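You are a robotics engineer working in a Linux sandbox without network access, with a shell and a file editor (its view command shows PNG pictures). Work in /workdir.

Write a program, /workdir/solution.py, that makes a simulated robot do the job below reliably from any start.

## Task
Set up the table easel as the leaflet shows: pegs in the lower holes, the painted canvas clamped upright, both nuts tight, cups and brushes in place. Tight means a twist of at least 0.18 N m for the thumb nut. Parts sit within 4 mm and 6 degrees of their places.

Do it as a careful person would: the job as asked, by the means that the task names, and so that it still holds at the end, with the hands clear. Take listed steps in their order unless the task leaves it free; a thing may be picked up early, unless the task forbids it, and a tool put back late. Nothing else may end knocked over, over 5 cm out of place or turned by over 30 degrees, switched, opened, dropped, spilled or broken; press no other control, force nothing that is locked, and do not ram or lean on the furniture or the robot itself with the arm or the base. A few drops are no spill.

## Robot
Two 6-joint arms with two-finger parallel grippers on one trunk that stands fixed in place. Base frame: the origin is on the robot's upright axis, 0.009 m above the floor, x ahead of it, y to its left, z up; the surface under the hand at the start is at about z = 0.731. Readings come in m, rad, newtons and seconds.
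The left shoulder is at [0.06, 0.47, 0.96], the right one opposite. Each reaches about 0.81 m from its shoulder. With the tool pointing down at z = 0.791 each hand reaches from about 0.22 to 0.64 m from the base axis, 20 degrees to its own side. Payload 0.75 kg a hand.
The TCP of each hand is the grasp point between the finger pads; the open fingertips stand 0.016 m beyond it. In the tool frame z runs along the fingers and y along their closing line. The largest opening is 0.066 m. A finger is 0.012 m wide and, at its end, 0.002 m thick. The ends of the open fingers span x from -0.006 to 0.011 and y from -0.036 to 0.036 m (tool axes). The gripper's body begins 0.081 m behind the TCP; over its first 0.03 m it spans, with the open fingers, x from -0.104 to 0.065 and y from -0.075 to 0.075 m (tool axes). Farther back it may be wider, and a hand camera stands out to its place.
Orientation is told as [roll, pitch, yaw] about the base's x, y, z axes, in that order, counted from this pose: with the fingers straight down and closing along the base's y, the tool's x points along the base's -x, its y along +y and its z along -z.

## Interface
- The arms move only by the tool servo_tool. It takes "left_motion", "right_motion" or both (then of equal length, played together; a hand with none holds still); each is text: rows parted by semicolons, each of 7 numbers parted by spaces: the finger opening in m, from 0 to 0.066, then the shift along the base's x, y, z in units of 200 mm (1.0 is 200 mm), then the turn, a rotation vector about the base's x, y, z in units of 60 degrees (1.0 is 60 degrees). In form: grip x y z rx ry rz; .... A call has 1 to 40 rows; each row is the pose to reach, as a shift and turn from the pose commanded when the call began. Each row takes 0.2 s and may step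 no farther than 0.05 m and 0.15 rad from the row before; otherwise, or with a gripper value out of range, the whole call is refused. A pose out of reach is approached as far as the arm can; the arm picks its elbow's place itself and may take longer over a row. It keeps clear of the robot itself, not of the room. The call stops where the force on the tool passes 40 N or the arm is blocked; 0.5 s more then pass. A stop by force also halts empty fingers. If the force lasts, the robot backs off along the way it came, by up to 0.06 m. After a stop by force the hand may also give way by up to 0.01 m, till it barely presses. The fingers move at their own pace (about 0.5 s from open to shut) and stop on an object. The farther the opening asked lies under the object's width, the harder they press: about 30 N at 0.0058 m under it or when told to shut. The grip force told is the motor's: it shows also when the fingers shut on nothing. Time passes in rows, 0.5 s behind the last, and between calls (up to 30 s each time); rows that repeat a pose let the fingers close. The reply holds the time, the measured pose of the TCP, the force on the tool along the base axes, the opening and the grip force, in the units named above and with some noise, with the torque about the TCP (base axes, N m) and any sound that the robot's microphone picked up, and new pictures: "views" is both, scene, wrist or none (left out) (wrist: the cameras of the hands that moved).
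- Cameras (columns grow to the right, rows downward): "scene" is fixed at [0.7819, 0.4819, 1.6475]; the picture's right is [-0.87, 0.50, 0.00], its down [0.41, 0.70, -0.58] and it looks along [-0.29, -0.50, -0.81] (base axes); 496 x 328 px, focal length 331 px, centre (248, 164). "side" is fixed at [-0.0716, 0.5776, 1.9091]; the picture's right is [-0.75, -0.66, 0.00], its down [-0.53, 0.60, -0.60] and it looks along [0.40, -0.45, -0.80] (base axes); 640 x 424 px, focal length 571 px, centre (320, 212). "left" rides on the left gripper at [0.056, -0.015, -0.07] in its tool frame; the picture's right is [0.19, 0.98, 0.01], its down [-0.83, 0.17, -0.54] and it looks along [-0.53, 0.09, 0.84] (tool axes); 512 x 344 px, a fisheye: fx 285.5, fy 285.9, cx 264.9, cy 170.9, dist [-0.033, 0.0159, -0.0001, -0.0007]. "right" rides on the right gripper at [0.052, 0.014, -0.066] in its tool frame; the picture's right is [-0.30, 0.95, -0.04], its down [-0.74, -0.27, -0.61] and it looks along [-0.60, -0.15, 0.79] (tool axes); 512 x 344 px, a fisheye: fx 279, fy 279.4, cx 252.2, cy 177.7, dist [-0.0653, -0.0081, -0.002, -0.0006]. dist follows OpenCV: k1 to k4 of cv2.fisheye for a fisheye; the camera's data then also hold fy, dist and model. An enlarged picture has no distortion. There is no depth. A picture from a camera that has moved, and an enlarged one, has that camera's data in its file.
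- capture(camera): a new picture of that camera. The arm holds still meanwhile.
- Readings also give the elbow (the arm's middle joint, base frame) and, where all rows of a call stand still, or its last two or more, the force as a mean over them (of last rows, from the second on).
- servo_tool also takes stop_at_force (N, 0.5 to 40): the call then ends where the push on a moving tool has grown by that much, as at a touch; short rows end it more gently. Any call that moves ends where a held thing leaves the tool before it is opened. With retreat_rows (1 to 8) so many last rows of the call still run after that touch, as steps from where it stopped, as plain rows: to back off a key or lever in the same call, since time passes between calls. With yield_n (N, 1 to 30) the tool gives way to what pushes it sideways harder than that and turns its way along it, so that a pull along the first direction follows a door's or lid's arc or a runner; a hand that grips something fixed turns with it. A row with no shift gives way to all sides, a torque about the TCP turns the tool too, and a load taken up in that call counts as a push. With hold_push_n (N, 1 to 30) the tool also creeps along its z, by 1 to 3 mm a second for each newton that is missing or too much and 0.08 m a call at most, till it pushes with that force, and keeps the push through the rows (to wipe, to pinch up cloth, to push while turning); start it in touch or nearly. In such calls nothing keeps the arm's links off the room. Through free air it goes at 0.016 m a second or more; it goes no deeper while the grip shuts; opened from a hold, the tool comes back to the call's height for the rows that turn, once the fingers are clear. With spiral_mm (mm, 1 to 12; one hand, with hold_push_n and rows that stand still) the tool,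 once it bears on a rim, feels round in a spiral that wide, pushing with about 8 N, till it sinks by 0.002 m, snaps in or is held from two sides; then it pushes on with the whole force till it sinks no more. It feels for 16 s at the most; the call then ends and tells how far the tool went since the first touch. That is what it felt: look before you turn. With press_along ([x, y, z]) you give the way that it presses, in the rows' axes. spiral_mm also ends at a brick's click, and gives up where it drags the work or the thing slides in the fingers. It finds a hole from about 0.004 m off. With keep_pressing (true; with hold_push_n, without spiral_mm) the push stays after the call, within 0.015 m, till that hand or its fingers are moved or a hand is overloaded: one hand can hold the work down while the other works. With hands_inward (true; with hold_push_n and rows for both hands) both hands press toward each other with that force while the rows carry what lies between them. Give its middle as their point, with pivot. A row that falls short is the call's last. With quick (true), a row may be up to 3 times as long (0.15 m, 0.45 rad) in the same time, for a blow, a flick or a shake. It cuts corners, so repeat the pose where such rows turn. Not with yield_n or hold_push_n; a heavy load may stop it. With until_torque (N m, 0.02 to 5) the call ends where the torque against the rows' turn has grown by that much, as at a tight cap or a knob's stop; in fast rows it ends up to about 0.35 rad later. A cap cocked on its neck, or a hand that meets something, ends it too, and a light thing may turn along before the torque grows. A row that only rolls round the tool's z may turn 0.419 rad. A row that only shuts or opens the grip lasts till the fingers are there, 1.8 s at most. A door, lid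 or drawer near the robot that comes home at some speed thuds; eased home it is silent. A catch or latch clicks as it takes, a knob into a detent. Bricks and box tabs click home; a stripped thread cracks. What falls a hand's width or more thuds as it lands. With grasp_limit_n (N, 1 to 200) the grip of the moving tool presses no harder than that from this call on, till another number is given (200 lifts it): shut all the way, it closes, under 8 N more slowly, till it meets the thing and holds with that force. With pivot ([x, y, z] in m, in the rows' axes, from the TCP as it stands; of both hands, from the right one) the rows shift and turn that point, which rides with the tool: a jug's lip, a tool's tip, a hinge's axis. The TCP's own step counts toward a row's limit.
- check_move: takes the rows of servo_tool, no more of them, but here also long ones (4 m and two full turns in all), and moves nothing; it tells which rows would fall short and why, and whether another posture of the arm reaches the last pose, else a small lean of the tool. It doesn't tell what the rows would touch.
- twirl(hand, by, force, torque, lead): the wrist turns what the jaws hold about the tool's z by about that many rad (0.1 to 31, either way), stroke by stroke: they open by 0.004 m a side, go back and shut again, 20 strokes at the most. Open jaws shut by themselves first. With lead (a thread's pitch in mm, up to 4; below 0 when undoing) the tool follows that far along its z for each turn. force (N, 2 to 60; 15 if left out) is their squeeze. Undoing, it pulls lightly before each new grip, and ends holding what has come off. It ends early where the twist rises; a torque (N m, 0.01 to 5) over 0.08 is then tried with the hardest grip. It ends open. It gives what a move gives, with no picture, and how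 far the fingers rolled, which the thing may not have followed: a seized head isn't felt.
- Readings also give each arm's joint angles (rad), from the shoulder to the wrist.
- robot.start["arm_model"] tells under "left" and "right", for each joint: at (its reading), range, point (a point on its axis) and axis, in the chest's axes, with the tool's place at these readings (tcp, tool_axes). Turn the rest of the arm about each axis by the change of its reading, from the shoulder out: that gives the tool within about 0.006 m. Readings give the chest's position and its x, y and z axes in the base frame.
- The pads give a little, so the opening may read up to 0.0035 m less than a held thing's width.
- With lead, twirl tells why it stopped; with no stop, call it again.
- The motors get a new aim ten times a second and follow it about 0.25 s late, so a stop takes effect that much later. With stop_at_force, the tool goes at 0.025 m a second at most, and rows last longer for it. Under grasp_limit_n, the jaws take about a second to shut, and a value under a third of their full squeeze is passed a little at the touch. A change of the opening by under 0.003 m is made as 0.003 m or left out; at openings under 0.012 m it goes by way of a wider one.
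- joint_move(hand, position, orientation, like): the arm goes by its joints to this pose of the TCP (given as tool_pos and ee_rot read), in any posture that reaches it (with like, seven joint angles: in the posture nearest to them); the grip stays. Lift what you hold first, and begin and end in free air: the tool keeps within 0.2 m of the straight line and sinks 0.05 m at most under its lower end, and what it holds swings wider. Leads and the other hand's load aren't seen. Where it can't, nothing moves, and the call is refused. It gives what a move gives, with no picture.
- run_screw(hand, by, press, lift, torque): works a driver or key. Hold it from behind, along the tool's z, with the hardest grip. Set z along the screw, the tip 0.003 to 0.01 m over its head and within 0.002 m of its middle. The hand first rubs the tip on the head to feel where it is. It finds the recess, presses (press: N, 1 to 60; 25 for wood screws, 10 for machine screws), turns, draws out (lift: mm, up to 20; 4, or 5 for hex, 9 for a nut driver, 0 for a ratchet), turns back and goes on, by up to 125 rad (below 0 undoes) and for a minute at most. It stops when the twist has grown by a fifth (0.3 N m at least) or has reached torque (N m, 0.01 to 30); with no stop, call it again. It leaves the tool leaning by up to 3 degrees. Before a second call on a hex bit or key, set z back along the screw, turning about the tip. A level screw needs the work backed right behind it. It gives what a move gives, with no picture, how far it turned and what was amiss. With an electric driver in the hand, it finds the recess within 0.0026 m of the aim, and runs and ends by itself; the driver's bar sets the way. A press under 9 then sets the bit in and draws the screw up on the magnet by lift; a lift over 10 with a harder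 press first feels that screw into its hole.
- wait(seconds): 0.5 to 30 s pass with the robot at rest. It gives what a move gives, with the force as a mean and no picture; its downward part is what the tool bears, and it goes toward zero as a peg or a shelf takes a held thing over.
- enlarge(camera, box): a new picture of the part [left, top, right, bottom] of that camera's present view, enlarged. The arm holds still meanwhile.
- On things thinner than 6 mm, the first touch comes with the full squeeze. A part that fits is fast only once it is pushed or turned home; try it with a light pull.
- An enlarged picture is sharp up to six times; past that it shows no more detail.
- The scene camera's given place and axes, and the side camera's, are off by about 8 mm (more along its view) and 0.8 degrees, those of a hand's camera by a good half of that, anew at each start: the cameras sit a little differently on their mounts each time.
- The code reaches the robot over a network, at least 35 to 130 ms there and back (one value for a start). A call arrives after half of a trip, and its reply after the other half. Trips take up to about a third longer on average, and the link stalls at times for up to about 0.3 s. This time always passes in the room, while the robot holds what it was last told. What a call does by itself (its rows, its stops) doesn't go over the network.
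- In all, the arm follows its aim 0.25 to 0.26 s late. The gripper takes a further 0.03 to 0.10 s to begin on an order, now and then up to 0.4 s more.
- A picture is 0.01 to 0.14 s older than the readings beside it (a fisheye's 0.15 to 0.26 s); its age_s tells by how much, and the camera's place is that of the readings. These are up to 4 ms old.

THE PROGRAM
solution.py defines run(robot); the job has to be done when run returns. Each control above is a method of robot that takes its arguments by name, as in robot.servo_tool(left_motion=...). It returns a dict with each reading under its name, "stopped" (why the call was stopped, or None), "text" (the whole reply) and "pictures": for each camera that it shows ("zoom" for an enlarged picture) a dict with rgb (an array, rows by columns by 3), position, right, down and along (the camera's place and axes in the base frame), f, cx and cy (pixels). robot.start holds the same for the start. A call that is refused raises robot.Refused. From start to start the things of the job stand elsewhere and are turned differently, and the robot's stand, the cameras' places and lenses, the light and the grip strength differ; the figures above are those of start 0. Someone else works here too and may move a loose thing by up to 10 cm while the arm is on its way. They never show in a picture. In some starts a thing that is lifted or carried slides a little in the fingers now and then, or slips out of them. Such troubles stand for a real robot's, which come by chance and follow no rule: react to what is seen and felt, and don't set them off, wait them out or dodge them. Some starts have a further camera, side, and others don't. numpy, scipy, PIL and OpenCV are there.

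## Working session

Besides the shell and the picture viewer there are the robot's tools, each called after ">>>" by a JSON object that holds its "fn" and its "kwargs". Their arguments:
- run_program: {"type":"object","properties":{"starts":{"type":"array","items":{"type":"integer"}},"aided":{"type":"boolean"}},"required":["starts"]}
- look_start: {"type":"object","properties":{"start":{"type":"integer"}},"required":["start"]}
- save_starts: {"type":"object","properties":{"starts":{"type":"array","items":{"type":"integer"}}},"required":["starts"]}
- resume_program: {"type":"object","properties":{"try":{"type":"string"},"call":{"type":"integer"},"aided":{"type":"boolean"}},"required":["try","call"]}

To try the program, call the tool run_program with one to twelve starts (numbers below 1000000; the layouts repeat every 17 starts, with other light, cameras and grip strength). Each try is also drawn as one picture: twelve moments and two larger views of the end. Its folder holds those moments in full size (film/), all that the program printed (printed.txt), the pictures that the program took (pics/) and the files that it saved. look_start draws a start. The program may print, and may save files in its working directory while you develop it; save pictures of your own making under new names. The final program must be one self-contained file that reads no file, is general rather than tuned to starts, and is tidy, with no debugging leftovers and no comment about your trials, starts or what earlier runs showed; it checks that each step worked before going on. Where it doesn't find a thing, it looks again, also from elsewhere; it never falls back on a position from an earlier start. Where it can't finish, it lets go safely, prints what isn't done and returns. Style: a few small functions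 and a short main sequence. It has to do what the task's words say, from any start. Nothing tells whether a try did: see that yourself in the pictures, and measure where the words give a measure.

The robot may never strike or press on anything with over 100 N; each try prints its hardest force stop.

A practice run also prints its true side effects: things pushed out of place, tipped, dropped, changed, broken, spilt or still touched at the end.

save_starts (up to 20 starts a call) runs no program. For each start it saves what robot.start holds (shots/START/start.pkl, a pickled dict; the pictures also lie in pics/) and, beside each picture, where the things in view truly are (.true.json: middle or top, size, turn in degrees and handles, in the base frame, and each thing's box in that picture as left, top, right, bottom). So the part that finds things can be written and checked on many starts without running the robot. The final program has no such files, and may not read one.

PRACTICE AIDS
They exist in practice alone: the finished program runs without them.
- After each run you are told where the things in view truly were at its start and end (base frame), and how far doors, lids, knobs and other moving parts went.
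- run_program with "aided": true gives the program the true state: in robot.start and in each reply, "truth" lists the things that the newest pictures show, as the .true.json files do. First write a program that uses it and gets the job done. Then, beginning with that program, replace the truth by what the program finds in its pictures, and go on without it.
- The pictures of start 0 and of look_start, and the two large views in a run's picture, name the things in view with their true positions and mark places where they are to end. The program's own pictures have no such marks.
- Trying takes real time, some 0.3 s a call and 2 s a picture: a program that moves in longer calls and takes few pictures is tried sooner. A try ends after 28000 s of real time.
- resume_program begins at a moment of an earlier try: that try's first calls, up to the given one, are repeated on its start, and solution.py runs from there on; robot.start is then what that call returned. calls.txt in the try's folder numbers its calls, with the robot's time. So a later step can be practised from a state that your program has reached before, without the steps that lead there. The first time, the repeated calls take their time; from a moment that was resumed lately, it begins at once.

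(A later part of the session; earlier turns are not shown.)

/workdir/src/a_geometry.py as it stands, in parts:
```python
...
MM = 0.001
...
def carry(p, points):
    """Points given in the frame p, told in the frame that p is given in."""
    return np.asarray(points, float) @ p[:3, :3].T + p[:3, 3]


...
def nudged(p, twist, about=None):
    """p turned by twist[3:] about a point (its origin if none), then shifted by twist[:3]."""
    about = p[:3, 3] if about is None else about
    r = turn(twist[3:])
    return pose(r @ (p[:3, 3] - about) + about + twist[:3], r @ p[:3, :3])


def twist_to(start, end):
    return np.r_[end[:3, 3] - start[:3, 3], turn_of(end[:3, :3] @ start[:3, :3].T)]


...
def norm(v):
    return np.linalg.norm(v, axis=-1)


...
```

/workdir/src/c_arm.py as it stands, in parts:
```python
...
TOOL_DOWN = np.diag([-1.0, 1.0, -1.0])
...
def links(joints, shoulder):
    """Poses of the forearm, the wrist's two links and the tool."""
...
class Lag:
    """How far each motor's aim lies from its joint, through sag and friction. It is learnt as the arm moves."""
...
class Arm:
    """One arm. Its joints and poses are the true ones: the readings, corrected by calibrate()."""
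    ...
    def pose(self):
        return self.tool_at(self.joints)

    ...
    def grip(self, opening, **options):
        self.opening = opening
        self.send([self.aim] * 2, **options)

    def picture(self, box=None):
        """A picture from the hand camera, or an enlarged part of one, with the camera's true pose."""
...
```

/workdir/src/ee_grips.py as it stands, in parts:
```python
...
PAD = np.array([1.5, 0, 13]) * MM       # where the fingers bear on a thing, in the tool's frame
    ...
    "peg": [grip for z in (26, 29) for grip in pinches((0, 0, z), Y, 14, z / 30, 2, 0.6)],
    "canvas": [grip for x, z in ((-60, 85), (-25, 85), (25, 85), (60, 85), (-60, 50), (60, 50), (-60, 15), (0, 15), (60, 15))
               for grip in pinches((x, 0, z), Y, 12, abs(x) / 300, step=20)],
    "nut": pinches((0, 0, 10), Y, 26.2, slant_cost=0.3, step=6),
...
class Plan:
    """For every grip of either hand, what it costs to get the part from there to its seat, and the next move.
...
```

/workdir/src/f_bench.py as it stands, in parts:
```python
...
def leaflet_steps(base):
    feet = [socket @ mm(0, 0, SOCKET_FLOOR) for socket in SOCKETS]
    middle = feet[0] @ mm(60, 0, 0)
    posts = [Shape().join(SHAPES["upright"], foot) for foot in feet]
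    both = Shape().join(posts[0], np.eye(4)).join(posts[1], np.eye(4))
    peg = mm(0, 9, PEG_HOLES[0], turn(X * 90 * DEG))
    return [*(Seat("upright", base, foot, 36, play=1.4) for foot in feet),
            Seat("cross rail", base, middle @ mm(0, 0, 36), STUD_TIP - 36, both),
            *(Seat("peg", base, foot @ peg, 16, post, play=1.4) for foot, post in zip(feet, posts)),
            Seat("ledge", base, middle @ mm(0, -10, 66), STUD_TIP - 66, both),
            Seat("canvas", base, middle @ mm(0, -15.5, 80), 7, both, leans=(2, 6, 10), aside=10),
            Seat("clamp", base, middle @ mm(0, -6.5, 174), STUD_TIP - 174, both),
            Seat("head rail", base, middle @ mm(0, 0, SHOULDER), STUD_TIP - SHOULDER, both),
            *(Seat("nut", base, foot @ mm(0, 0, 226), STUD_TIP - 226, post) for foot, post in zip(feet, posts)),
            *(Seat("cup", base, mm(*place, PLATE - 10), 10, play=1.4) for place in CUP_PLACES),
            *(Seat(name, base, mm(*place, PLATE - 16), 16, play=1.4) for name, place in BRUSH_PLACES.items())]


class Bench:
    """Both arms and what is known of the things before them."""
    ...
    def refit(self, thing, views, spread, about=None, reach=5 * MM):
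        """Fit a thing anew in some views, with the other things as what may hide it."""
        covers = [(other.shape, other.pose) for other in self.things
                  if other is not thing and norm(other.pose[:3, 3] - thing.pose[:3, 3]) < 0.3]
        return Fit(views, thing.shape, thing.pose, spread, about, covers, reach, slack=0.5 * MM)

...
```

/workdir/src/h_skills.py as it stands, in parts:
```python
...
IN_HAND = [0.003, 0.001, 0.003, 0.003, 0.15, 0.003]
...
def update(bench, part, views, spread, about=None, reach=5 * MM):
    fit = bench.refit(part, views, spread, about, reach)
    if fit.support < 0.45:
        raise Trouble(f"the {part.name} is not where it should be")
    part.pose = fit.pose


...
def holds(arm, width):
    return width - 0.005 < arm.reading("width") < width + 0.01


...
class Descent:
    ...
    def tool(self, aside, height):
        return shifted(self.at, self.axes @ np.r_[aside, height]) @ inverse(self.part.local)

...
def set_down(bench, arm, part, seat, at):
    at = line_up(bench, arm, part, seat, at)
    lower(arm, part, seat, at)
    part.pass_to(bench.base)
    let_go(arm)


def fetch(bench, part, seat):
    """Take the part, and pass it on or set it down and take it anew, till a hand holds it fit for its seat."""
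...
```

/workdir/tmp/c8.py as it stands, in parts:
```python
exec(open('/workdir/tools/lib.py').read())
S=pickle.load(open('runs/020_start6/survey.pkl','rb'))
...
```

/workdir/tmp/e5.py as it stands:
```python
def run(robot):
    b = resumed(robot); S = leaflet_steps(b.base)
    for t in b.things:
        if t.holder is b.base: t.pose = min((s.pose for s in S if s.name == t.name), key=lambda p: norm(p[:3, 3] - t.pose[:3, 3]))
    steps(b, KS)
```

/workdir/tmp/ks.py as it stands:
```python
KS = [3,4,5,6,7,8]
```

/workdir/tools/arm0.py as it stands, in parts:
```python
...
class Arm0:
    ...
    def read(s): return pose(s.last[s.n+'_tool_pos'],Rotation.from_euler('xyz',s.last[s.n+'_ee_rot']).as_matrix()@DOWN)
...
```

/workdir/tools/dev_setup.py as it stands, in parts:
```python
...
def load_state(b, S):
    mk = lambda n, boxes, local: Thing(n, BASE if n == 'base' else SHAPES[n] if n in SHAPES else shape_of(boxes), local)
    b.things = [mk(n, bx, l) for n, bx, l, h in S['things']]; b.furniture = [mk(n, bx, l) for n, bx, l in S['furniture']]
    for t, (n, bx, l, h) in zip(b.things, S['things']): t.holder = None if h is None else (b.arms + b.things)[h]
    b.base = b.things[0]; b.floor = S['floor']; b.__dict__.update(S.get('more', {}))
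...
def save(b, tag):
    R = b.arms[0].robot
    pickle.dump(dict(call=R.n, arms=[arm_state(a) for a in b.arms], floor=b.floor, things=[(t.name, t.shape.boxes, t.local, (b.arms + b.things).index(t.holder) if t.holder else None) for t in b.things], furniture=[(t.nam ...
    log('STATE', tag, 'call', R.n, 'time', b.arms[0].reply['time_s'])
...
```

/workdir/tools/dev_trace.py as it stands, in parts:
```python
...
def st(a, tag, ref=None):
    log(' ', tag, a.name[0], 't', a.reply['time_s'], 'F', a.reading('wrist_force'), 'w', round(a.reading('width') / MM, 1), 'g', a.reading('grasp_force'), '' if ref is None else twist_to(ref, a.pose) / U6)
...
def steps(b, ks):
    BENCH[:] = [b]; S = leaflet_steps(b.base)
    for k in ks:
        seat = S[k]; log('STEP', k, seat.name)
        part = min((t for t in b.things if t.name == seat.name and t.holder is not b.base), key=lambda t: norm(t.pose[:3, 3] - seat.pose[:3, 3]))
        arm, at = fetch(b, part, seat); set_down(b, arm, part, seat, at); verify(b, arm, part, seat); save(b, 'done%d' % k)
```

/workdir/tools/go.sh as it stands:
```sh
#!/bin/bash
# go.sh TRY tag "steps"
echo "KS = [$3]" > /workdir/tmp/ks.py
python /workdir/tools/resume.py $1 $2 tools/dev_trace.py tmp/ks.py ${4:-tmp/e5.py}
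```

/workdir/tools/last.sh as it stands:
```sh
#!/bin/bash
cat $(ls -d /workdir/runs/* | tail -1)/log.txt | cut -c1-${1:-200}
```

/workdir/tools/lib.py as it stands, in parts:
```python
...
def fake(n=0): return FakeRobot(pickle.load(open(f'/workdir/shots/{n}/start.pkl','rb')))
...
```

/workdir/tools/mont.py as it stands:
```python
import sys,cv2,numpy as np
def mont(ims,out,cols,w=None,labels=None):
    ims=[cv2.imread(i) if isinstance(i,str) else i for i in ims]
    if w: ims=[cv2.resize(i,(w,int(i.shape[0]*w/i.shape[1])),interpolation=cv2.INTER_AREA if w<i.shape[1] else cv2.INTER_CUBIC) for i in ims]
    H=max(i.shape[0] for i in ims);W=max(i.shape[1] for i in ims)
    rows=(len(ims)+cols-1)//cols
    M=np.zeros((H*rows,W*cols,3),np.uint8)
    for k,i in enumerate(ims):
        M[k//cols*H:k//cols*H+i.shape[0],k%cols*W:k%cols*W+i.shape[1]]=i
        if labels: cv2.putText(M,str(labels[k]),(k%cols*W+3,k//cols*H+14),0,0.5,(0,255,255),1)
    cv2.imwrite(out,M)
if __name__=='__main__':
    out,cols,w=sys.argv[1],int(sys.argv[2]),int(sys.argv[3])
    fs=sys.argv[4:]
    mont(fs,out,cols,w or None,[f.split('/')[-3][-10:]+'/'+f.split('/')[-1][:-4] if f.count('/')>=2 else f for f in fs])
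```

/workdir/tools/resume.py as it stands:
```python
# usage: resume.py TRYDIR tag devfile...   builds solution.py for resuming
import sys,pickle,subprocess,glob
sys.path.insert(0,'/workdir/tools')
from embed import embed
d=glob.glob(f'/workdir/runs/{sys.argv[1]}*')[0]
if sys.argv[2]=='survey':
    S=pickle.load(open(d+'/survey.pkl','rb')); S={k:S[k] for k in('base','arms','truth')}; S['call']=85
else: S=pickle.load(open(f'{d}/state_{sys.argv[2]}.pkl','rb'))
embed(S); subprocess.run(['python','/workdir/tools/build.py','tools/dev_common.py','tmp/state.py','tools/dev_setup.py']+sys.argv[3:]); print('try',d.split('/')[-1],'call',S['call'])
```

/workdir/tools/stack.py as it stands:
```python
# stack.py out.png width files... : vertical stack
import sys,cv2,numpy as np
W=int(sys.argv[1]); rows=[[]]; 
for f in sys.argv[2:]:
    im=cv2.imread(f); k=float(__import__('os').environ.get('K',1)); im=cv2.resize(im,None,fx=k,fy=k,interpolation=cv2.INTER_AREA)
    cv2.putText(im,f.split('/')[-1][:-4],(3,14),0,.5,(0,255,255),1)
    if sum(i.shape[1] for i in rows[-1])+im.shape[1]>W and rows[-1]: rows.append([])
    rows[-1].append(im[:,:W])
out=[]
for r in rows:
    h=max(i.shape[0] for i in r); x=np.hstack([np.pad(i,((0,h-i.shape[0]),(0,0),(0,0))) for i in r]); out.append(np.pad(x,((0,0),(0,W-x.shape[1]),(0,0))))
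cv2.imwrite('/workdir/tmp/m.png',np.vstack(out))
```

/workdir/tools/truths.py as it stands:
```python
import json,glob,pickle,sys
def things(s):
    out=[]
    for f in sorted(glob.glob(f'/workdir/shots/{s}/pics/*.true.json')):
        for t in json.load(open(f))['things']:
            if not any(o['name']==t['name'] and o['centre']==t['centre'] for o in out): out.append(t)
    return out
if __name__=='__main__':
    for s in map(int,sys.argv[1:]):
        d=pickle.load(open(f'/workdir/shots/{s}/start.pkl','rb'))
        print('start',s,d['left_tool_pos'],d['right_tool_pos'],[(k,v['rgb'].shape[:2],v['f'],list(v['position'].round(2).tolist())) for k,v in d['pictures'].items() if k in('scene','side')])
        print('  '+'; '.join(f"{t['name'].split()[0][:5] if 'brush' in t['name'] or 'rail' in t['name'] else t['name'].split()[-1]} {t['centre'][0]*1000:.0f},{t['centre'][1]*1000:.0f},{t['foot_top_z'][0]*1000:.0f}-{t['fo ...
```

>>> {"fn": "resume_program", "kwargs": {"try": "026_start0", "call": 286}}

```text
start 0: the program crashed; ended at 805 s after 237 calls; force stops 0; side effects: easel canvas is still touched; picture: runs/028_start0/film.png
truly, at the start (base frame, m): easel base middle [0.469, -0.031, 0.768], turned -83.0 degrees; easel upright middle [0.635, 0.056, 0.854], turned 87.0 degrees; rest peg middle [0.364, -0.325, 0.754], turned -155.0 degrees; easel upright middle [0.603, -0.083, 0.854], turned 98.0 degrees; rest peg middle [0.355, 0.012, 0.754], turned 116.0 degrees; cross rail middle [0.375, 0.284, 0.744], turned 65.0 degrees; picture ledge middle [0.467, 0.24, 0.747], turned 76.0 degrees; top clamp middle [0.567, 0.263, 0.747], turned -106.0 degrees; head rail middle [0.663, 0.224, 0.743], turned -98.0 degrees; painted canvas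 middle [0.623, -0.319, 0.787], turned 87.0 degrees; dipper cup middle [0.415, -0.284, 0.756], turned 107.0 degrees; dipper cup middle [0.499, -0.517, 0.75], turned -92.0 degrees; blue stencil brush middle [0.53, -0.293, 0.797], turned -135.0 degrees; green stencil brush middle [0.514, -0.401, 0.792], turned -108.0 degrees; yellow stencil brush middle [0.503, -0.238, 0.787], turned -61.0 degrees; thumb nut middle [0.336, -0.142, 0.744], turned -28.0 degrees
truly, at the end (base frame, m): easel base middle [0.467, -0.033, 0.768], turned -83.0 degrees; easel upright middle [0.476, 0.028, 0.877], turned 97.0 degrees; rest peg middle [0.472, -0.093, 0.82], turned 164.0 degrees; easel upright middle [0.491, -0.091, 0.877], turned 97.0 degrees; rest peg middle [0.457, 0.026, 0.82], turned -76.0 degrees; cross rail middle [0.47, -0.033, 0.803], turned 97.0 degrees; picture ledge middle [0.466, -0.033, 0.837], turned -83.0 degrees; top clamp middle [0.567, 0.263, 0.747], turned -106.0 degrees; head rail middle [0.663, 0.224, 0.743], turned -98.0 degrees; painted canvas middle [0.296, -0.005, 1.116], turned 48.0 degrees; dipper cup middle [0.416, -0.284, 0.756], turned 107.0 degrees; dipper cup middle [0.499, -0.517, 0.75], turned -92.0 degrees; blue stencil brush middle [0.53, -0.293, 0.797], turned -135.0 degrees; green stencil brush middle [0.514, -0.4, 0.792], turned -108.0 degrees; yellow stencil brush middle [0.503, -0.238, 0.787], turned -61.0 degrees; thumb nut middle [0.336, -0.142, 0.744], turned -28.0 degrees
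peg [0.32 0.76 0.8  0.2  2.06 0.02]
peg [ 0.06  1.02  0.15  0.18 -1.83  0.39]
ledge [-0.74  0.19 -0.75  2.27  0.02  0.18]
Traceback (most recent call last):
  File "solution.py", line 1559, in run
    steps(b, KS)
    ~~~~~^^^^^^^
  File "solution.py", line 1551, in steps
    arm, at = fetch(b, part, seat); set_down(b, arm, part, seat, at); verify(b, arm, part, seat); save(b, 'done%d' % k)
              ~~~~~^^^^^^^^^^^^^^^
  File "solution.py", line 1445, in fetch
    take(bench, taker, part, grip, part.pose)
    ~~~~^^^^^^^^^^^^^^^^^^^^^^^^^^^^^^^^^^^^^
  File "solution.py", line 1312, in take
    bench.go(arm, arm.solve(at @ grip.tool @ STAND_OFF))
    ~~~~~~~~^^^^^^^^^^^^^^^^^^^^^^^^^^^^^^^^^^^^^^^^^^^^
  File "solution.py", line 1159, in go
    raise Trouble(f"the {arm.name} arm found no free way")
<run_path>.Trouble: the left arm found no free way
```

```bash
cd /workdir && tools/last.sh
```

```text
STEP 3 peg
  1 inspect peg moved [ 1.09  0.95 -0.4  -0.07  0.11  0.79] sup 0.92 135
  plan peg 1.97 left pad [ 0.81  0.   27.17] z [ 0.41  0.   -0.91] y [0. 1. 0.] seat
  2 take peg moved [ 0.3  -0.12  0.4   0.    0.   -0.  ] sup 0.89 85
  3 check_hold peg moved [-0.19  0.35 -0.41 -0.32 -1.07 -0.  ] sup 0.7 38
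  plan peg 0.49 left pad [ 1.64 -0.27 27.56] z [ 0.39 -0.   -0.92] y [-0.  1. -0.] seat
  4 line_up base moved [ 1.15  0.46  0.    0.   -0.   -0.18] sup 0.88 476
  5 line_up peg moved [-0.13  0.17  1.68  0.11 -0.83 -0.01] sup 0.88 149
  6 register [array([ 0.77, -0.18,  0.12]), array([ 0.01, -0.22, -0.4 ])]
  7 line_up peg moved [ 0.78  0.08 -0.4  -0.   -0.   -0.  ] sup 0.87 111
STATE hover322 call 322 time 504.1
    sink [0. 0.] 0 [ 0.07  0.23 19.22] -> [ 2.08 -1.46 14.45] [-0.03 -0.18 -0.2 ] F [-7.2   3.35  5.8 ] w 12.8 511.7
    sink [1.4 0. ] 0 [ 1.06 -0.16 17.31] -> [ 2.15 -0.82 15.37] [ 0.1  -0.12  0.25] F [-5.47  1.87  3.82] w 12.8 515.2
    sink [-1.4  0. ] 0 [-1.97 -0.   18.12] -> [ 0.89 -0.92  3.1 ] [ 0.21 -0.33 -0.  ] F [-4.21  3.23  3.61] w 12.8 521.6
    sink [-0.7   1.21] 0 [-0.37  1.04  6.84] -> [ 1.27 -0.49  0.12] [-0.24 -0.16  0.12] F [-6.53  0.98  4.86] w 12.8 526.2
  8 inspect peg moved [-0.74 -0.85 -0.18  0.2  -2.05 -0.19] sup 0.89 77
VERIFY peg [0.32 0.76 0.8  0.2  2.06 0.02]
STATE done3 call 356 time 537.0
STEP 4 peg
  9 inspect peg moved [-1.18  0.43  0.69 -0.31 -0.18  0.67] sup 0.91 155
  plan peg 1.74 right pad [-0.42  0.   27.04] z [-0.21  0.   -0.98] y [0. 1. 0.] seat
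  10 take peg moved [-0.49 -0.   -0.44  0.   -0.    0.  ] sup 0.86 53
  11 check_hold peg moved [ 0.34  0.07  0.58  0.18 -0.37  0.  ] sup 0.5 16
  plan peg 0.5 right pad [-0.56  0.09 26.47] z [-0.21  0.   -0.98] y [-0.  1.  0.] seat
  12 line_up base moved [-0.62 -0.58 -0.    0.   -0.   -0.13] sup 0.81 490
  13 line_up peg moved [ 0.01  0.47 -0.46 -0.11  0.86  0.  ] sup 0.89 133
  14 register [array([-0.41, -0.56,  0.07]), array([-0.28, -0.78, -0.33])]
  15 line_up peg moved [-0.33 -0.6  -0.05  0.   -0.    0.  ] sup 0.91 115
STATE hover390 call 390 time 599.6
    sink [0. 0.] 0 [ 0.32 -0.11 19.06] -> [-0.51 -1.07 -0.02] [-0.16  0.13 -0.14] F [3.39 2.08 7.24] w 12.5 607.5
  16 inspect peg moved [-0.27  0.99  0.08 -0.13 -1.86  0.24] sup 0.92 89
VERIFY peg [ 0.06  1.02  0.15  0.18 -1.83  0.39]
STATE done4 call 408 time 620.9
STEP 5 ledge
  17 inspect ledge moved [ 2.53  0.23 -0.68  0.09  0.04 -0.24] sup 0.91 788
  plan ledge 3.53 left pad [0. 0. 9.] z [ 0.  0. -1.] y [-0. -1. -0.] 433
  18 take ledge moved [ 0.19 -0.34  0.06 -0.    0.    0.  ] sup 0.84 280
  19 check_hold ledge moved [-0.32 -0.76  0.11 -0.18  0.05  0.01] sup 0.86 234
  plan ledge 3.17 left pad [ 0.78 -0.14  8.89] z [ 0. -0. -1.] y [-0. -1.  0.] 434
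  20 inspect ledge moved [-2.08 -0.19  1.47 -0.45 -0.36 -0.19] sup 0.92 388
  21 take ledge moved [ 0.83  0.11 -1.1   0.01 -0.    0.  ] sup 0.92 102
  22 check_hold ledge moved [ 0.42  1.05  0.7   0.46 -0.59  0.62] sup 0.87 52
  plan ledge 0.32 right pad [78.66  0.    9.28] z [-0.86  0.   -0.51] y [-0. -1. -0.] seat
  23 line_up base moved [-0.3   0.27 -0.    0.   -0.   -0.02] sup 0.81 544
  24 line_up ledge moved [-1.05 -1.64 -2.97 -1.4  -0.16  0.43] sup 0.9 521
  25 register [array([-0.9 , -0.19, -0.27]), array([ 0.05, -0.62,  0.51])]
  26 line_up ledge moved [-0.85 -0.33 -0.51  0.04  0.    0.06] sup 0.75 468
STATE hover466 call 466 time 725.2
    sink [0. 0.] 0 [  0.03  -0.1  170.55] -> [ 0.15 -0.7  -1.56] [-0.29 -0.02  0.03] F [ 1.19 -0.35  1.16] w 47.3 748.0
  27 inspect ledge moved [-0.04  0.74 -0.77  0.33 -2.25  0.17] sup 0.88 437
VERIFY ledge [-0.74  0.19 -0.75  2.27  0.02  0.18]
STATE done5 call 492 time 760.8
STEP 6 canvas
  28 inspect canvas moved [-1.71  0.39  0.35  0.3  -0.07 -0.65] sup 0.79 451
  plan canvas 6.71 right pad [-25.   0.  85.] z [ 0.34  0.   -0.94] y [0. 1. 0.] 152
  29 take canvas moved [ 0.34  0.35 -0.   -0.02  0.02  0.  ] sup 0.74 208
  30 check_hold canvas moved [-0.07 -0.6   0.32 -0.5   0.03 -0.  ] sup 0.81 64
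  plan canvas 6.26 right pad [-25.14  -0.03  84.47] z [ 0.35 -0.   -0.94] y [-0.  1. -0.] 152
  31 inspect canvas moved [ 0.15 -1.93  0.97 -0.27 -0.57 -0.32] sup 0.86 491
```

```bash
cd /workdir && cat > tools/sim.py <<'E'
# kinematics-only stand-in for the robot
exec(open('/workdir/tools/lib.py').read())
import truths
def log(*a): print(*a, flush=True)
exec(open('/workdir/tools/dev_setup.py').read())
class Sim:
    Refused = RuntimeError
    def __init__(s, n):
        s.start = fake(n).start; s.n = 0; s.t = 0; s.width = {}
        s.T = {h: pose(s.start[h + '_tool_pos'], Rotation.from_euler('xyz', s.start[h + '_ee_rot']).as_matrix() @ TOOL_DOWN) for h in ('left', 'right')}; s.w = dict(left=.066, right=.066)
    def reply(s):
        s.n += 1; r = dict(stopped=None, time_s=s.t)
        for h, T in s.T.items(): r.update({h + '_tool_pos': T[:3, 3], h + '_ee_rot': Rotation.from_matrix(T[:3, :3] @ TOOL_DOWN).as_euler('xyz'), h + '_width': s.w[h]})
        return r
    def servo_tool(s, **k):
        for h in s.T:
            if h + '_motion' in k:
                rows = np.array([r.split() for r in k[h + '_motion'].split(';')], float); d = rows[:, 1:] * np.repeat([.2, np.pi / 3], 3)
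                Ts = [s.T[h]] + [nudged(s.T[h], x) for x in d]; st = np.array([twist_to(a, b) for a, b in zip(Ts, Ts[1:])])
                assert len(rows) <= 40 and norm(st[:, :3]).max() < .05 and norm(st[:, 3:]).max() < .15, st
                s.T[h] = Ts[-1]; s.w[h] = rows[-1, 0] or s.width.get(h, 0); s.t += .5 + .2 * len(rows)
        return s.reply()
    def joint_move(s, hand, position, orientation, like=None):
        s.T[hand] = pose(position, Rotation.from_euler('xyz', orientation).as_matrix() @ TOOL_DOWN); s.t += .8; return s.reply()
    def wait(s, seconds): return s.reply()
Lag.__call__ = lambda s, j, w: np.zeros(6)
Lag.learn = lambda *a: None
class Blank:
    def __init__(s, a): s.pose = a.pose @ a.mount; s.arm = a
Arm.picture = lambda a, box=None: Blank(a)
Bench.zoom = lambda b, a, p: Blank(a)
class Good:
    def __init__(s, t): s.pose, s.support = t.pose, 1
Bench.refit = lambda b, t, *a, **k: Good(t)
Bench.register = lambda *a: None
_take = take
def take(bench, arm, part, grip, at): arm.robot.width[arm.name] = grip.width; return _take(bench, arm, part, grip, at)
_plan = Plan.__init__
def plan_init(p, b, part, seat):
    t = time.time(); _plan(p, b, part, seat); a, g = p.holds[p.first]; m = p.moves.get(p.first, [None])[0]
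    if VERBOSE: log('  plan', part.name, round(p.cost, 2), a.name, 'pad', carry(g.tool, PAD) / MM, 'z', g.tool[:3, 2], 'y', g.tool[:3, 1], 'seat' if m is seat else 'stand' if isinstance(m, Seat) else m, round(time.time() - t, 1), 's')
Plan.__init__ = plan_init
VERBOSE = True
def from_state(path):
    S = pickle.load(open(path, 'rb')); R = Sim(int(path.split('start')[1].split('/')[0]) % 17); b = Bench(R)
    for a, s in zip(b.arms, S['arms']): a.__dict__.update(s); R.T[a.name] = links(a.aim, a.told_shoulder)[-1]
    b.arms[0].reply.update(R.reply()); load_state(b, S); return b
E
sed -i 's/((-60, 85), (-25, 85), (25, 85), (60, 85), (-60, 50), (60, 50), (-60, 15), (0, 15), (60, 15))/((-62, 88), (-36, 88), (0, 88), (36, 88), (62, 88), (-62, 50), (62, 50), (-62, 12), (62, 12))/; s/abs(x) \/ 300, step=20)/abs(x) \/ 300, step=10)/' src/ee_grips.py; sed -i 's/mm(0, -15.5, 80)/mm(0, -14.5, 79)/' src/f_bench.py
cat > tmp/s1.py <<'E'
exec(open('/workdir/tools/sim.py').read())
b=from_state('runs/028_start0/state_done5.pkl'); S=leaflet_steps(b.base)
for k in (6,7,8,9,11,12,13,14,15):
    seat=S[k]; part=min((t for t in b.things if t.name==seat.name and t.holder is not b.base),key=lambda t:norm(t.pose[:3,3]-seat.pose[:3,3]))
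    t=time.time(); arm,at=fetch(b,part,seat); set_down(b,arm,part,seat,at); print(k,round(time.time()-t,1),arm.robot.n)
E
python tmp/s1.py
```

```text
  plan canvas 4.64 right pad [ 0.  0. 88.] z [ 0.17  0.   -0.98] y [0. 1. 0.] 17 6.2 s
  plan canvas 4.12 right pad [-0. -0. 88.] z [ 0.17  0.   -0.98] y [ 0.  1. -0.] 17 6.1 s
  plan canvas 1.12 left pad [-62.  -0.  88.] z [ 0.94  0.   -0.34] y [-0. -1.  0.] seat 0.1 s
6 13.7 42
  plan clamp 1.47 left pad [-78.   0.  11.] z [ 0.59  0.   -0.81] y [0. 1. 0.] seat 0.1 s
  plan clamp 0.36 left pad [-78.   0.  11.] z [ 0.59  0.   -0.81] y [-0.  1. -0.] seat 0.0 s
7 0.6 72
  plan head rail 9.05 left pad [-30.    0.    8.7] z [ 0.74  0.   -0.67] y [0. 1. 0.] seat 2.8 s
  plan head rail 0.3 left pad [-30.   -0.    8.7] z [ 0.74  0.   -0.67] y [ 0.  1. -0.] seat 0.0 s
8 3.7 98
  plan nut 1.07 right pad [ 0.  0. 10.] z [ 0.74  0.   -0.67] y [0. 1. 0.] seat 0.7 s
  plan nut 0.35 right pad [-0. -0. 10.] z [ 0.74  0.   -0.67] y [ 0.  1. -0.] seat 0.6 s
9 2.0 122
  plan cup 1.31 right pad [ 2.23  0.   24.99] z [ 0.74  0.   -0.67] y [-0. -1. -0.] seat 0.4 s
  plan cup 0.83 right pad [ 2.23 -0.   24.99] z [ 0.74  0.   -0.67] y [-0. -1. -0.] seat 0.3 s
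11 1.3 146
  plan cup 3.57 right pad [ 1.22  0.   24.26] z [ 0.41  0.   -0.91] y [-0. -1. -0.] stand 0.5 s
  plan cup 3.19 right pad [ 1.22 -0.   24.26] z [ 0.41 -0.   -0.91] y [ 0. -1. -0.] stand 0.3 s
  plan cup 0.93 left pad [ 1.76  0.   24.57] z [ 0.59  0.   -0.81] y [-0. -1. -0.] seat 0.3 s
  plan cup 0.34 left pad [ 1.76  0.   24.57] z [ 0.59  0.   -0.81] y [-0. -1.  0.] seat 0.3 s
12 5.5 208
  plan yellow brush 0.74 right pad [ 1.63  0.   31.35] z [ 0.41  0.   -0.91] y [-0. -1. -0.] seat 0.5 s
  plan yellow brush 0.27 right pad [ 1.63 -0.   31.35] z [ 0.41  0.   -0.91] y [-0. -1.  0.] seat 0.2 s
13 1.9 236
  plan green brush 0.95 right pad [ 2.97  0.   62.32] z [ 0.74  0.   -0.67] y [0. 1. 0.] seat 0.4 s
  plan green brush 0.33 right pad [ 2.97  0.   62.32] z [ 0.74  0.   -0.67] y [-0.  1. -0.] seat 0.2 s
14 1.6 262
  plan blue brush 0.99 right pad [ 2.97  0.   32.32] z [ 0.74  0.   -0.67] y [-0. -1. -0.] seat 0.4 s
  plan blue brush 0.51 right pad [ 2.97 -0.   32.32] z [ 0.74  0.   -0.67] y [-0. -1.  0.] seat 0.1 s
15 1.8 289
```

```bash
cd /workdir && tools/go.sh 028 done5 "6,7,8"
```

```text
1560 lines
try 028_start0 call 492
```

>>> {"fn": "resume_program", "kwargs": {"try": "028_start0", "call": 492}}

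```text
start 0: the program crashed; ended at 790 s after 21 calls; force stops 0; side effects: easel canvas is still touched; picture: runs/029_start0/film.png
truly, at the start (base frame, m): easel base middle [0.469, -0.031, 0.768], turned -83.0 degrees; easel upright middle [0.635, 0.056, 0.854], turned 87.0 degrees; rest peg middle [0.364, -0.325, 0.754], turned -155.0 degrees; easel upright middle [0.603, -0.083, 0.854], turned 98.0 degrees; rest peg middle [0.355, 0.012, 0.754], turned 116.0 degrees; cross rail middle [0.375, 0.284, 0.744], turned 65.0 degrees; picture ledge middle [0.467, 0.24, 0.747], turned 76.0 degrees; top clamp middle [0.567, 0.263, 0.747], turned -106.0 degrees; head rail middle [0.663, 0.224, 0.743], turned -98.0 degrees; painted canvas middle [0.623, -0.319, 0.787], turned 87.0 degrees; dipper cup middle [0.415, -0.284, 0.756], turned 107.0 degrees; dipper cup middle [0.499, -0.517, 0.75], turned -92.0 degrees; blue stencil brush middle [0.53, -0.293, 0.797], turned -135.0 degrees; green stencil brush middle [0.514, -0.401, 0.792], turned -108.0 degrees; yellow stencil brush middle [0.503, -0.238, 0.787], turned -61.0 degrees; thumb nut middle [0.336, -0.142, 0.744], turned -28.0 degrees
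truly, at the end (base frame, m): easel base middle [0.467, -0.033, 0.768], turned -83.0 degrees; easel upright middle [0.476, 0.028, 0.877], turned 97.0 degrees; rest peg middle [0.472, -0.093, 0.82], turned 164.0 degrees; easel upright middle [0.491, -0.091, 0.877], turned 97.0 degrees; cross rail middle [0.47, -0.033, 0.803], turned 97.0 degrees; picture ledge middle [0.466, -0.033, 0.837], turned -83.0 degrees; top clamp middle [0.567, 0.263, 0.747], turned -106.0 degrees; head rail middle [0.663, 0.224, 0.743], turned -98.0 degrees; painted canvas middle [0.623, -0.323, 0.827], turned 86.0 degrees; dipper cup middle [0.416, -0.284, 0.756], turned 107.0 degrees; dipper cup middle [0.499, -0.517, 0.75], turned -92.0 degrees; blue stencil brush middle [0.53, -0.293, 0.797], turned -135.0 degrees; green stencil brush middle [0.514, -0.4, 0.792], turned -108.0 degrees; yellow stencil brush middle [0.503, -0.238, 0.787], turned -61.0 degrees; thumb nut middle [0.336, -0.142, 0.744], turned -28.0 degrees; thumb nut middle [0.477, -0.286, 0.744], turned 77.0 degrees
Traceback (most recent call last):
  File "solution.py", line 1559, in run
    steps(b, KS)
    ~~~~~^^^^^^^
  File "solution.py", line 1551, in steps
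    arm, at = fetch(b, part, seat); set_down(b, arm, part, seat, at); verify(b, arm, part, seat); save(b, 'done%d' % k)
              ~~~~~^^^^^^^^^^^^^^^
  File "solution.py", line 1435, in fetch
    check_hold(bench, arm, part)
    ~~~~~~~~~~^^^^^^^^^^^^^^^^^^
  File "solution.py", line 1337, in check_hold
    update(bench, part, [arm.picture()], IN_HAND, arm.pose @ pose(PAD), 7 * MM)
    ~~~~~~^^^^^^^^^^^^^^^^^^^^^^^^^^^^^^^^^^^^^^^^^^^^^^^^^^^^^^^^^^^^^^^^^^^^^
  File "solution.py", line 1296, in update
    raise Trouble(f"the {part.name} is not where it should be")
<run_path>.Trouble: the canvas is not where it should be
```

```bash
cd /workdir && tools/last.sh
```

```text
STEP 6 canvas
  1 inspect canvas moved [-1.35 -0.34 -0.41 -0.4   0.06 -0.78] sup 0.72 525
  plan canvas 4.62 right pad [ 0.  0. 88.] z [ 0.17  0.   -0.98] y [0. 1. 0.] 17
  2 take canvas moved [ 0.54  0.77  0.44 -0.   -0.02 -0.  ] sup 0.8 137
  3 check_hold canvas moved [ 0.12 -0.64  0.65 -0.42  0.03  0.  ] sup 0.33 34
```

```bash
cd /workdir && K=0.7 python tools/stack.py 1540 $(ls -d runs/* | tail -1)/v*.jpg runs/028_start0/v02{0,1,2,7}*.jpg
```

```text
(no output)
```

View /workdir/tmp/m.png

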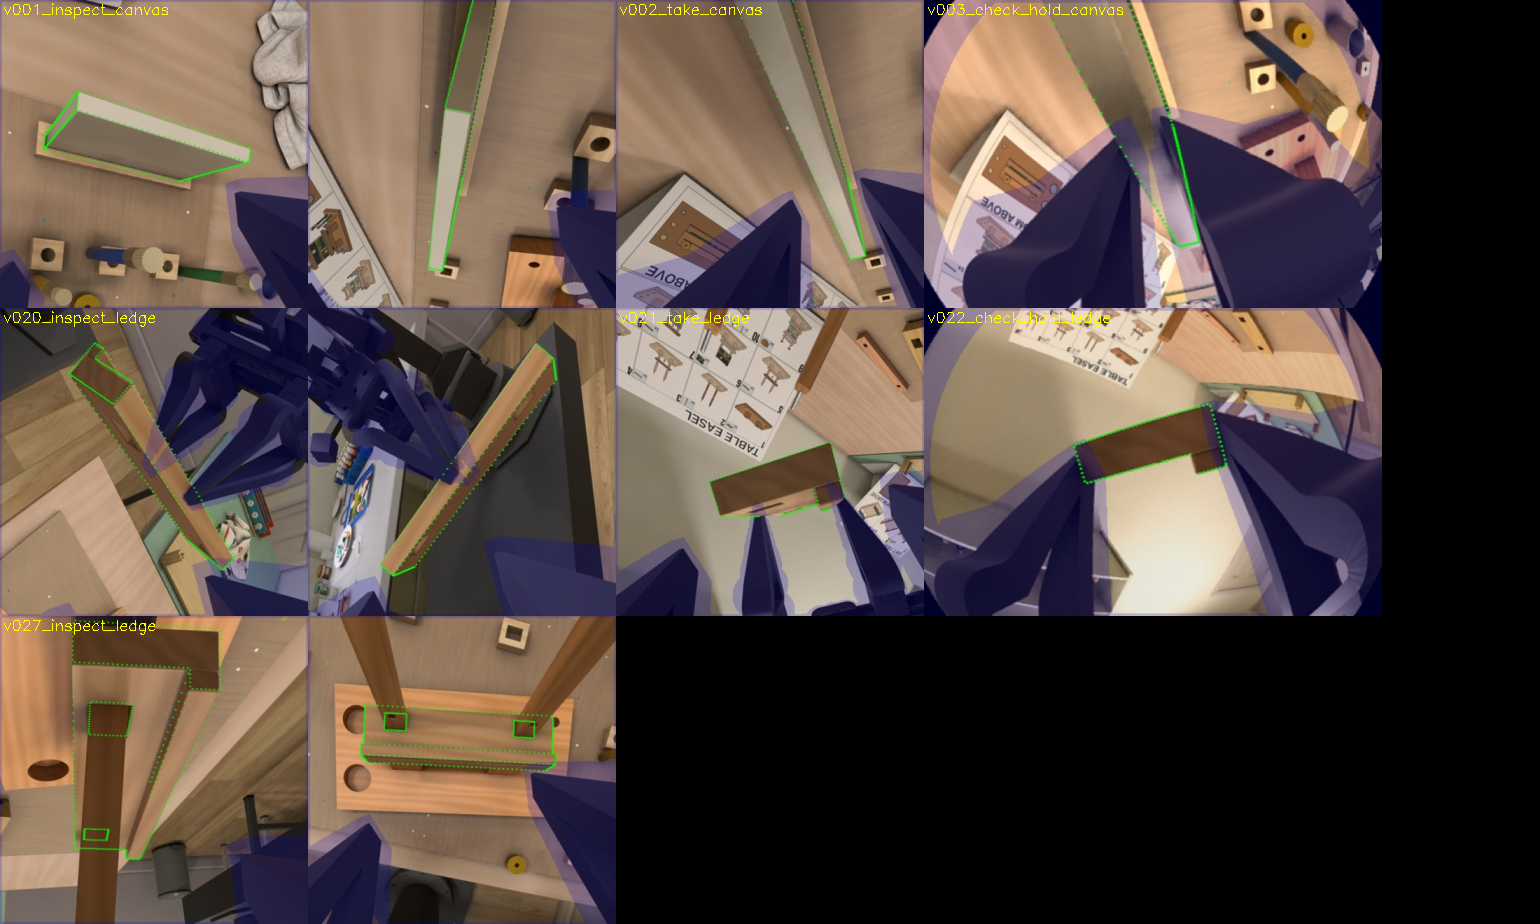

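```bash
cd /workdir && python - <<'E'
s=open('src/h_skills.py').read()
s=s.replace('''    update(bench, part, [arm.picture()], IN_HAND, arm.pose @ pose(PAD), 7 * MM)
''','''    fit = bench.refit(part, [arm.picture()], IN_HAND, arm.pose @ pose(PAD), 7 * MM)
    if fit.support > 0.6:
        part.pose = fit.pose
''')
open('src/h_skills.py','w').write(s)
s=open('tmp/e5.py').read()
s=s.replace("    steps(b, KS)","    try: steps(b, KS)\n    except Trouble as e: import traceback; print(e, [f.name for f in traceback.extract_tb(e.__traceback__)]); save(b, 'trouble')")
open('tmp/e5.py','w').write(s)
E
tools/go.sh 028 done5 "6,7,8"
```

```text
1563 lines
try 028_start0 call 492
```

>>> {"fn": "resume_program", "kwargs": {"try": "028_start0", "call": 492}}

```text
start 0: the program ran to its end; ended at 1042 s after 169 calls; force stops 0; side effects: easel head is still touched; picture: runs/030_start0/film.png
truly, at the start (base frame, m): easel base middle [0.469, -0.031, 0.768], turned -83.0 degrees; easel upright middle [0.635, 0.056, 0.854], turned 87.0 degrees; rest peg middle [0.364, -0.325, 0.754], turned -155.0 degrees; easel upright middle [0.603, -0.083, 0.854], turned 98.0 degrees; rest peg middle [0.355, 0.012, 0.754], turned 116.0 degrees; cross rail middle [0.375, 0.284, 0.744], turned 65.0 degrees; picture ledge middle [0.467, 0.24, 0.747], turned 76.0 degrees; top clamp middle [0.567, 0.263, 0.747], turned -106.0 degrees; head rail middle [0.663, 0.224, 0.743], turned -98.0 degrees; painted canvas middle [0.623, -0.319, 0.787], turned 87.0 degrees; dipper cup middle [0.415, -0.284, 0.756], turned 107.0 degrees; dipper cup middle [0.499, -0.517, 0.75], turned -92.0 degrees; blue stencil brush middle [0.53, -0.293, 0.797], turned -135.0 degrees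; green stencil brush middle [0.514, -0.401, 0.792], turned -108.0 degrees; yellow stencil brush middle [0.503, -0.238, 0.787], turned -61.0 degrees; thumb nut middle [0.336, -0.142, 0.744], turned -28.0 degrees
truly, at the end (base frame, m): easel base middle [0.467, -0.033, 0.768], turned -83.0 degrees; easel upright middle [0.477, 0.028, 0.877], turned 97.0 degrees; easel upright middle [0.491, -0.091, 0.877], turned 97.0 degrees; cross rail middle [0.47, -0.033, 0.803], turned 97.0 degrees; picture ledge middle [0.466, -0.033, 0.837], turned -83.0 degrees; top clamp middle [0.49, -0.032, 0.942], turned -83.0 degrees; head rail middle [0.509, -0.04, 1.011], turned -81.0 degrees; painted canvas middle [0.473, -0.032, 0.89], turned -83.0 degrees; dipper cup middle [0.416, -0.284, 0.756], turned 107.0 degrees; dipper cup middle [0.499, -0.517, 0.75], turned -92.0 degrees; blue stencil brush middle [0.53, -0.293, 0.797], turned -135.0 degrees; green stencil brush middle [0.514, -0.4, 0.792], turned -108.0 degrees; yellow stencil brush middle [0.503, -0.238, 0.787], turned -61.0 degrees; thumb nut middle [0.336, -0.142, 0.744], turned -28.0 degrees; thumb nut middle [0.477, -0.286, 0.744], turned 77.0 degrees; easel project board middle [0.505, -0.036, 0.74], turned -93.0 degrees
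canvas [-0.68  2.24 -0.92 -0.01 -0.32 -0.05]
clamp [ 0.12  1.45 -1.79 -1.4  -0.04 -0.05]
the head rail is not where it should be ['run', 'steps', 'set_down', 'line_up', 'update']
```

```bash
cd /workdir && tools/last.sh
```

```text
STEP 6 canvas
  1 inspect canvas moved [-1.02 -0.23 -1.   -0.36 -0.   -0.81] sup 0.72 525
  plan canvas 4.63 right pad [ 0.  0. 88.] z [ 0.17  0.   -0.98] y [0. 1. 0.] 17
  2 take canvas moved [ 0.36  0.66  0.61 -0.   -0.01  0.01] sup 0.83 137
  3 fetch canvas moved [ 0.21  0.97  0.44  0.64 -0.04  0.  ] sup 0.32 34
  plan canvas 4.13 right pad [ 0.  0. 88.] z [ 0.17  0.   -0.98] y [0. 1. 0.] 17
  4 inspect canvas moved [-3.93 -1.82  2.79 -0.15 -0.1  -0.4 ] sup 0.82 476
  5 take canvas moved [ 0.52  0.45  0.23 -0.02  0.   -0.  ] sup 0.69 161
  6 fetch canvas moved [ 0.68 -0.78  0.69 -0.31 -0.4  -0.37] sup 0.73 121
  plan canvas 1.08 left pad [-62.08  -0.25  88.05] z [ 0.94 -0.   -0.35] y [-0. -1. -0.] seat
  7 line_up base moved [ 0.53 -0.89  0.   -0.    0.    0.09] sup 0.89 539
  8 line_up canvas moved [-0.66  2.31  0.38  0.71  0.11 -0.03] sup 0.77 396
  9 register [array([ 0.7 , -1.18, -0.04]), array([-0.61, -1.06, -0.67])]
  10 line_up canvas moved [-0.05 -1.36  0.09  0.01  0.01  0.03] sup 0.86 276
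STATE hover558 call 558 time 879.7
    sink [0. 0.] 0 [-0.23  0.52 10.  ] -> [-0.24  1.71 -0.38] [ 0.08 -0.12  0.12] F [-0.58  0.57  2.43] w 11.0 885.3
  11 inspect canvas moved [ 1.94  0.93 -1.29 -0.33 -0.03  0.01] sup 0.93 255
VERIFY canvas [-0.68  2.24 -0.92 -0.01 -0.32 -0.05]
STATE done6 call 573 time 898.5
STEP 7 clamp
  12 inspect clamp moved [ 2.41 -0.05 -0.99 -0.06  0.06 -0.41] sup 0.97 506
  plan clamp 1.57 left pad [-78.   0.  11.] z [ 0.59  0.   -0.81] y [0. 1. 0.] seat
  13 take clamp moved [ 0.22 -0.14  0.23  0.06 -0.02 -0.05] sup 0.95 296
  14 fetch clamp moved [-0.15 -0.51 -0.03 -0.01 -0.   -0.02] sup 0.86 176
  plan clamp 0.32 left pad [-78.53  -0.01  11.04] z [ 0.59  0.   -0.81] y [-0.  1. -0.] seat
  15 line_up base moved [ 0.5  -0.21  0.   -0.    0.    0.01] sup 0.87 538
  16 line_up clamp moved [-1.49  1.83  0.66  0.17  0.06 -0.08] sup 0.85 680
  17 register [array([ 0.25, -0.88, -0.23]), array([0., 0., 0.])]
  18 line_up clamp moved [-0.32 -0.63 -0.08 -0.07 -0.    0.04] sup 0.91 513
STATE hover609 call 609 time 951.9
    sink [0. 0.] 0 [-0.31  0.1  62.49] -> [ 1.07  0.48 -0.38] [-0.09 -0.52  0.42] F [-1.87 -0.75  6.26] w 44.4 962.8
  19 inspect clamp moved [ 1.12  0.02 -2.01 -0.22  1.38 -0.05] sup 0.85 378
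VERIFY clamp [ 0.12  1.45 -1.79 -1.4  -0.04 -0.05]
STATE done7 call 629 time 973.8
STEP 8 head rail
  20 inspect head rail moved [ 1.68 -1.31 -0.93 -0.04 -0.15 -0.37] sup 0.96 385
  plan head rail 9.56 left pad [-70.    0.    8.7] z [ 0.59  0.   -0.81] y [-0. -1. -0.] seat
  21 take head rail moved [-0.07  0.42  0.07 -0.    0.   -0.03] sup 0.94 136
  22 fetch head rail moved [ 0.    0.32 -2.33  1.64  0.61  0.01] sup 0.24 66
  plan head rail 0.39 left pad [-70.    0.    8.7] z [ 0.59  0.   -0.81] y [-0. -1. -0.] seat
  23 line_up base moved [-1.61  0.68 -0.   -0.    0.    0.14] sup 0.88 452
  24 line_up head rail moved [ 0.5  -0.11  0.97 -0.63 -0.07  0.12] sup 0.36 410
STATE trouble call 661 time 1041.5
```

```bash
cd /workdir && K=0.7 python tools/stack.py 1540 runs/030_start0/v0{11,19,21,22,24}*.jpg
```

```text
(no output)
```

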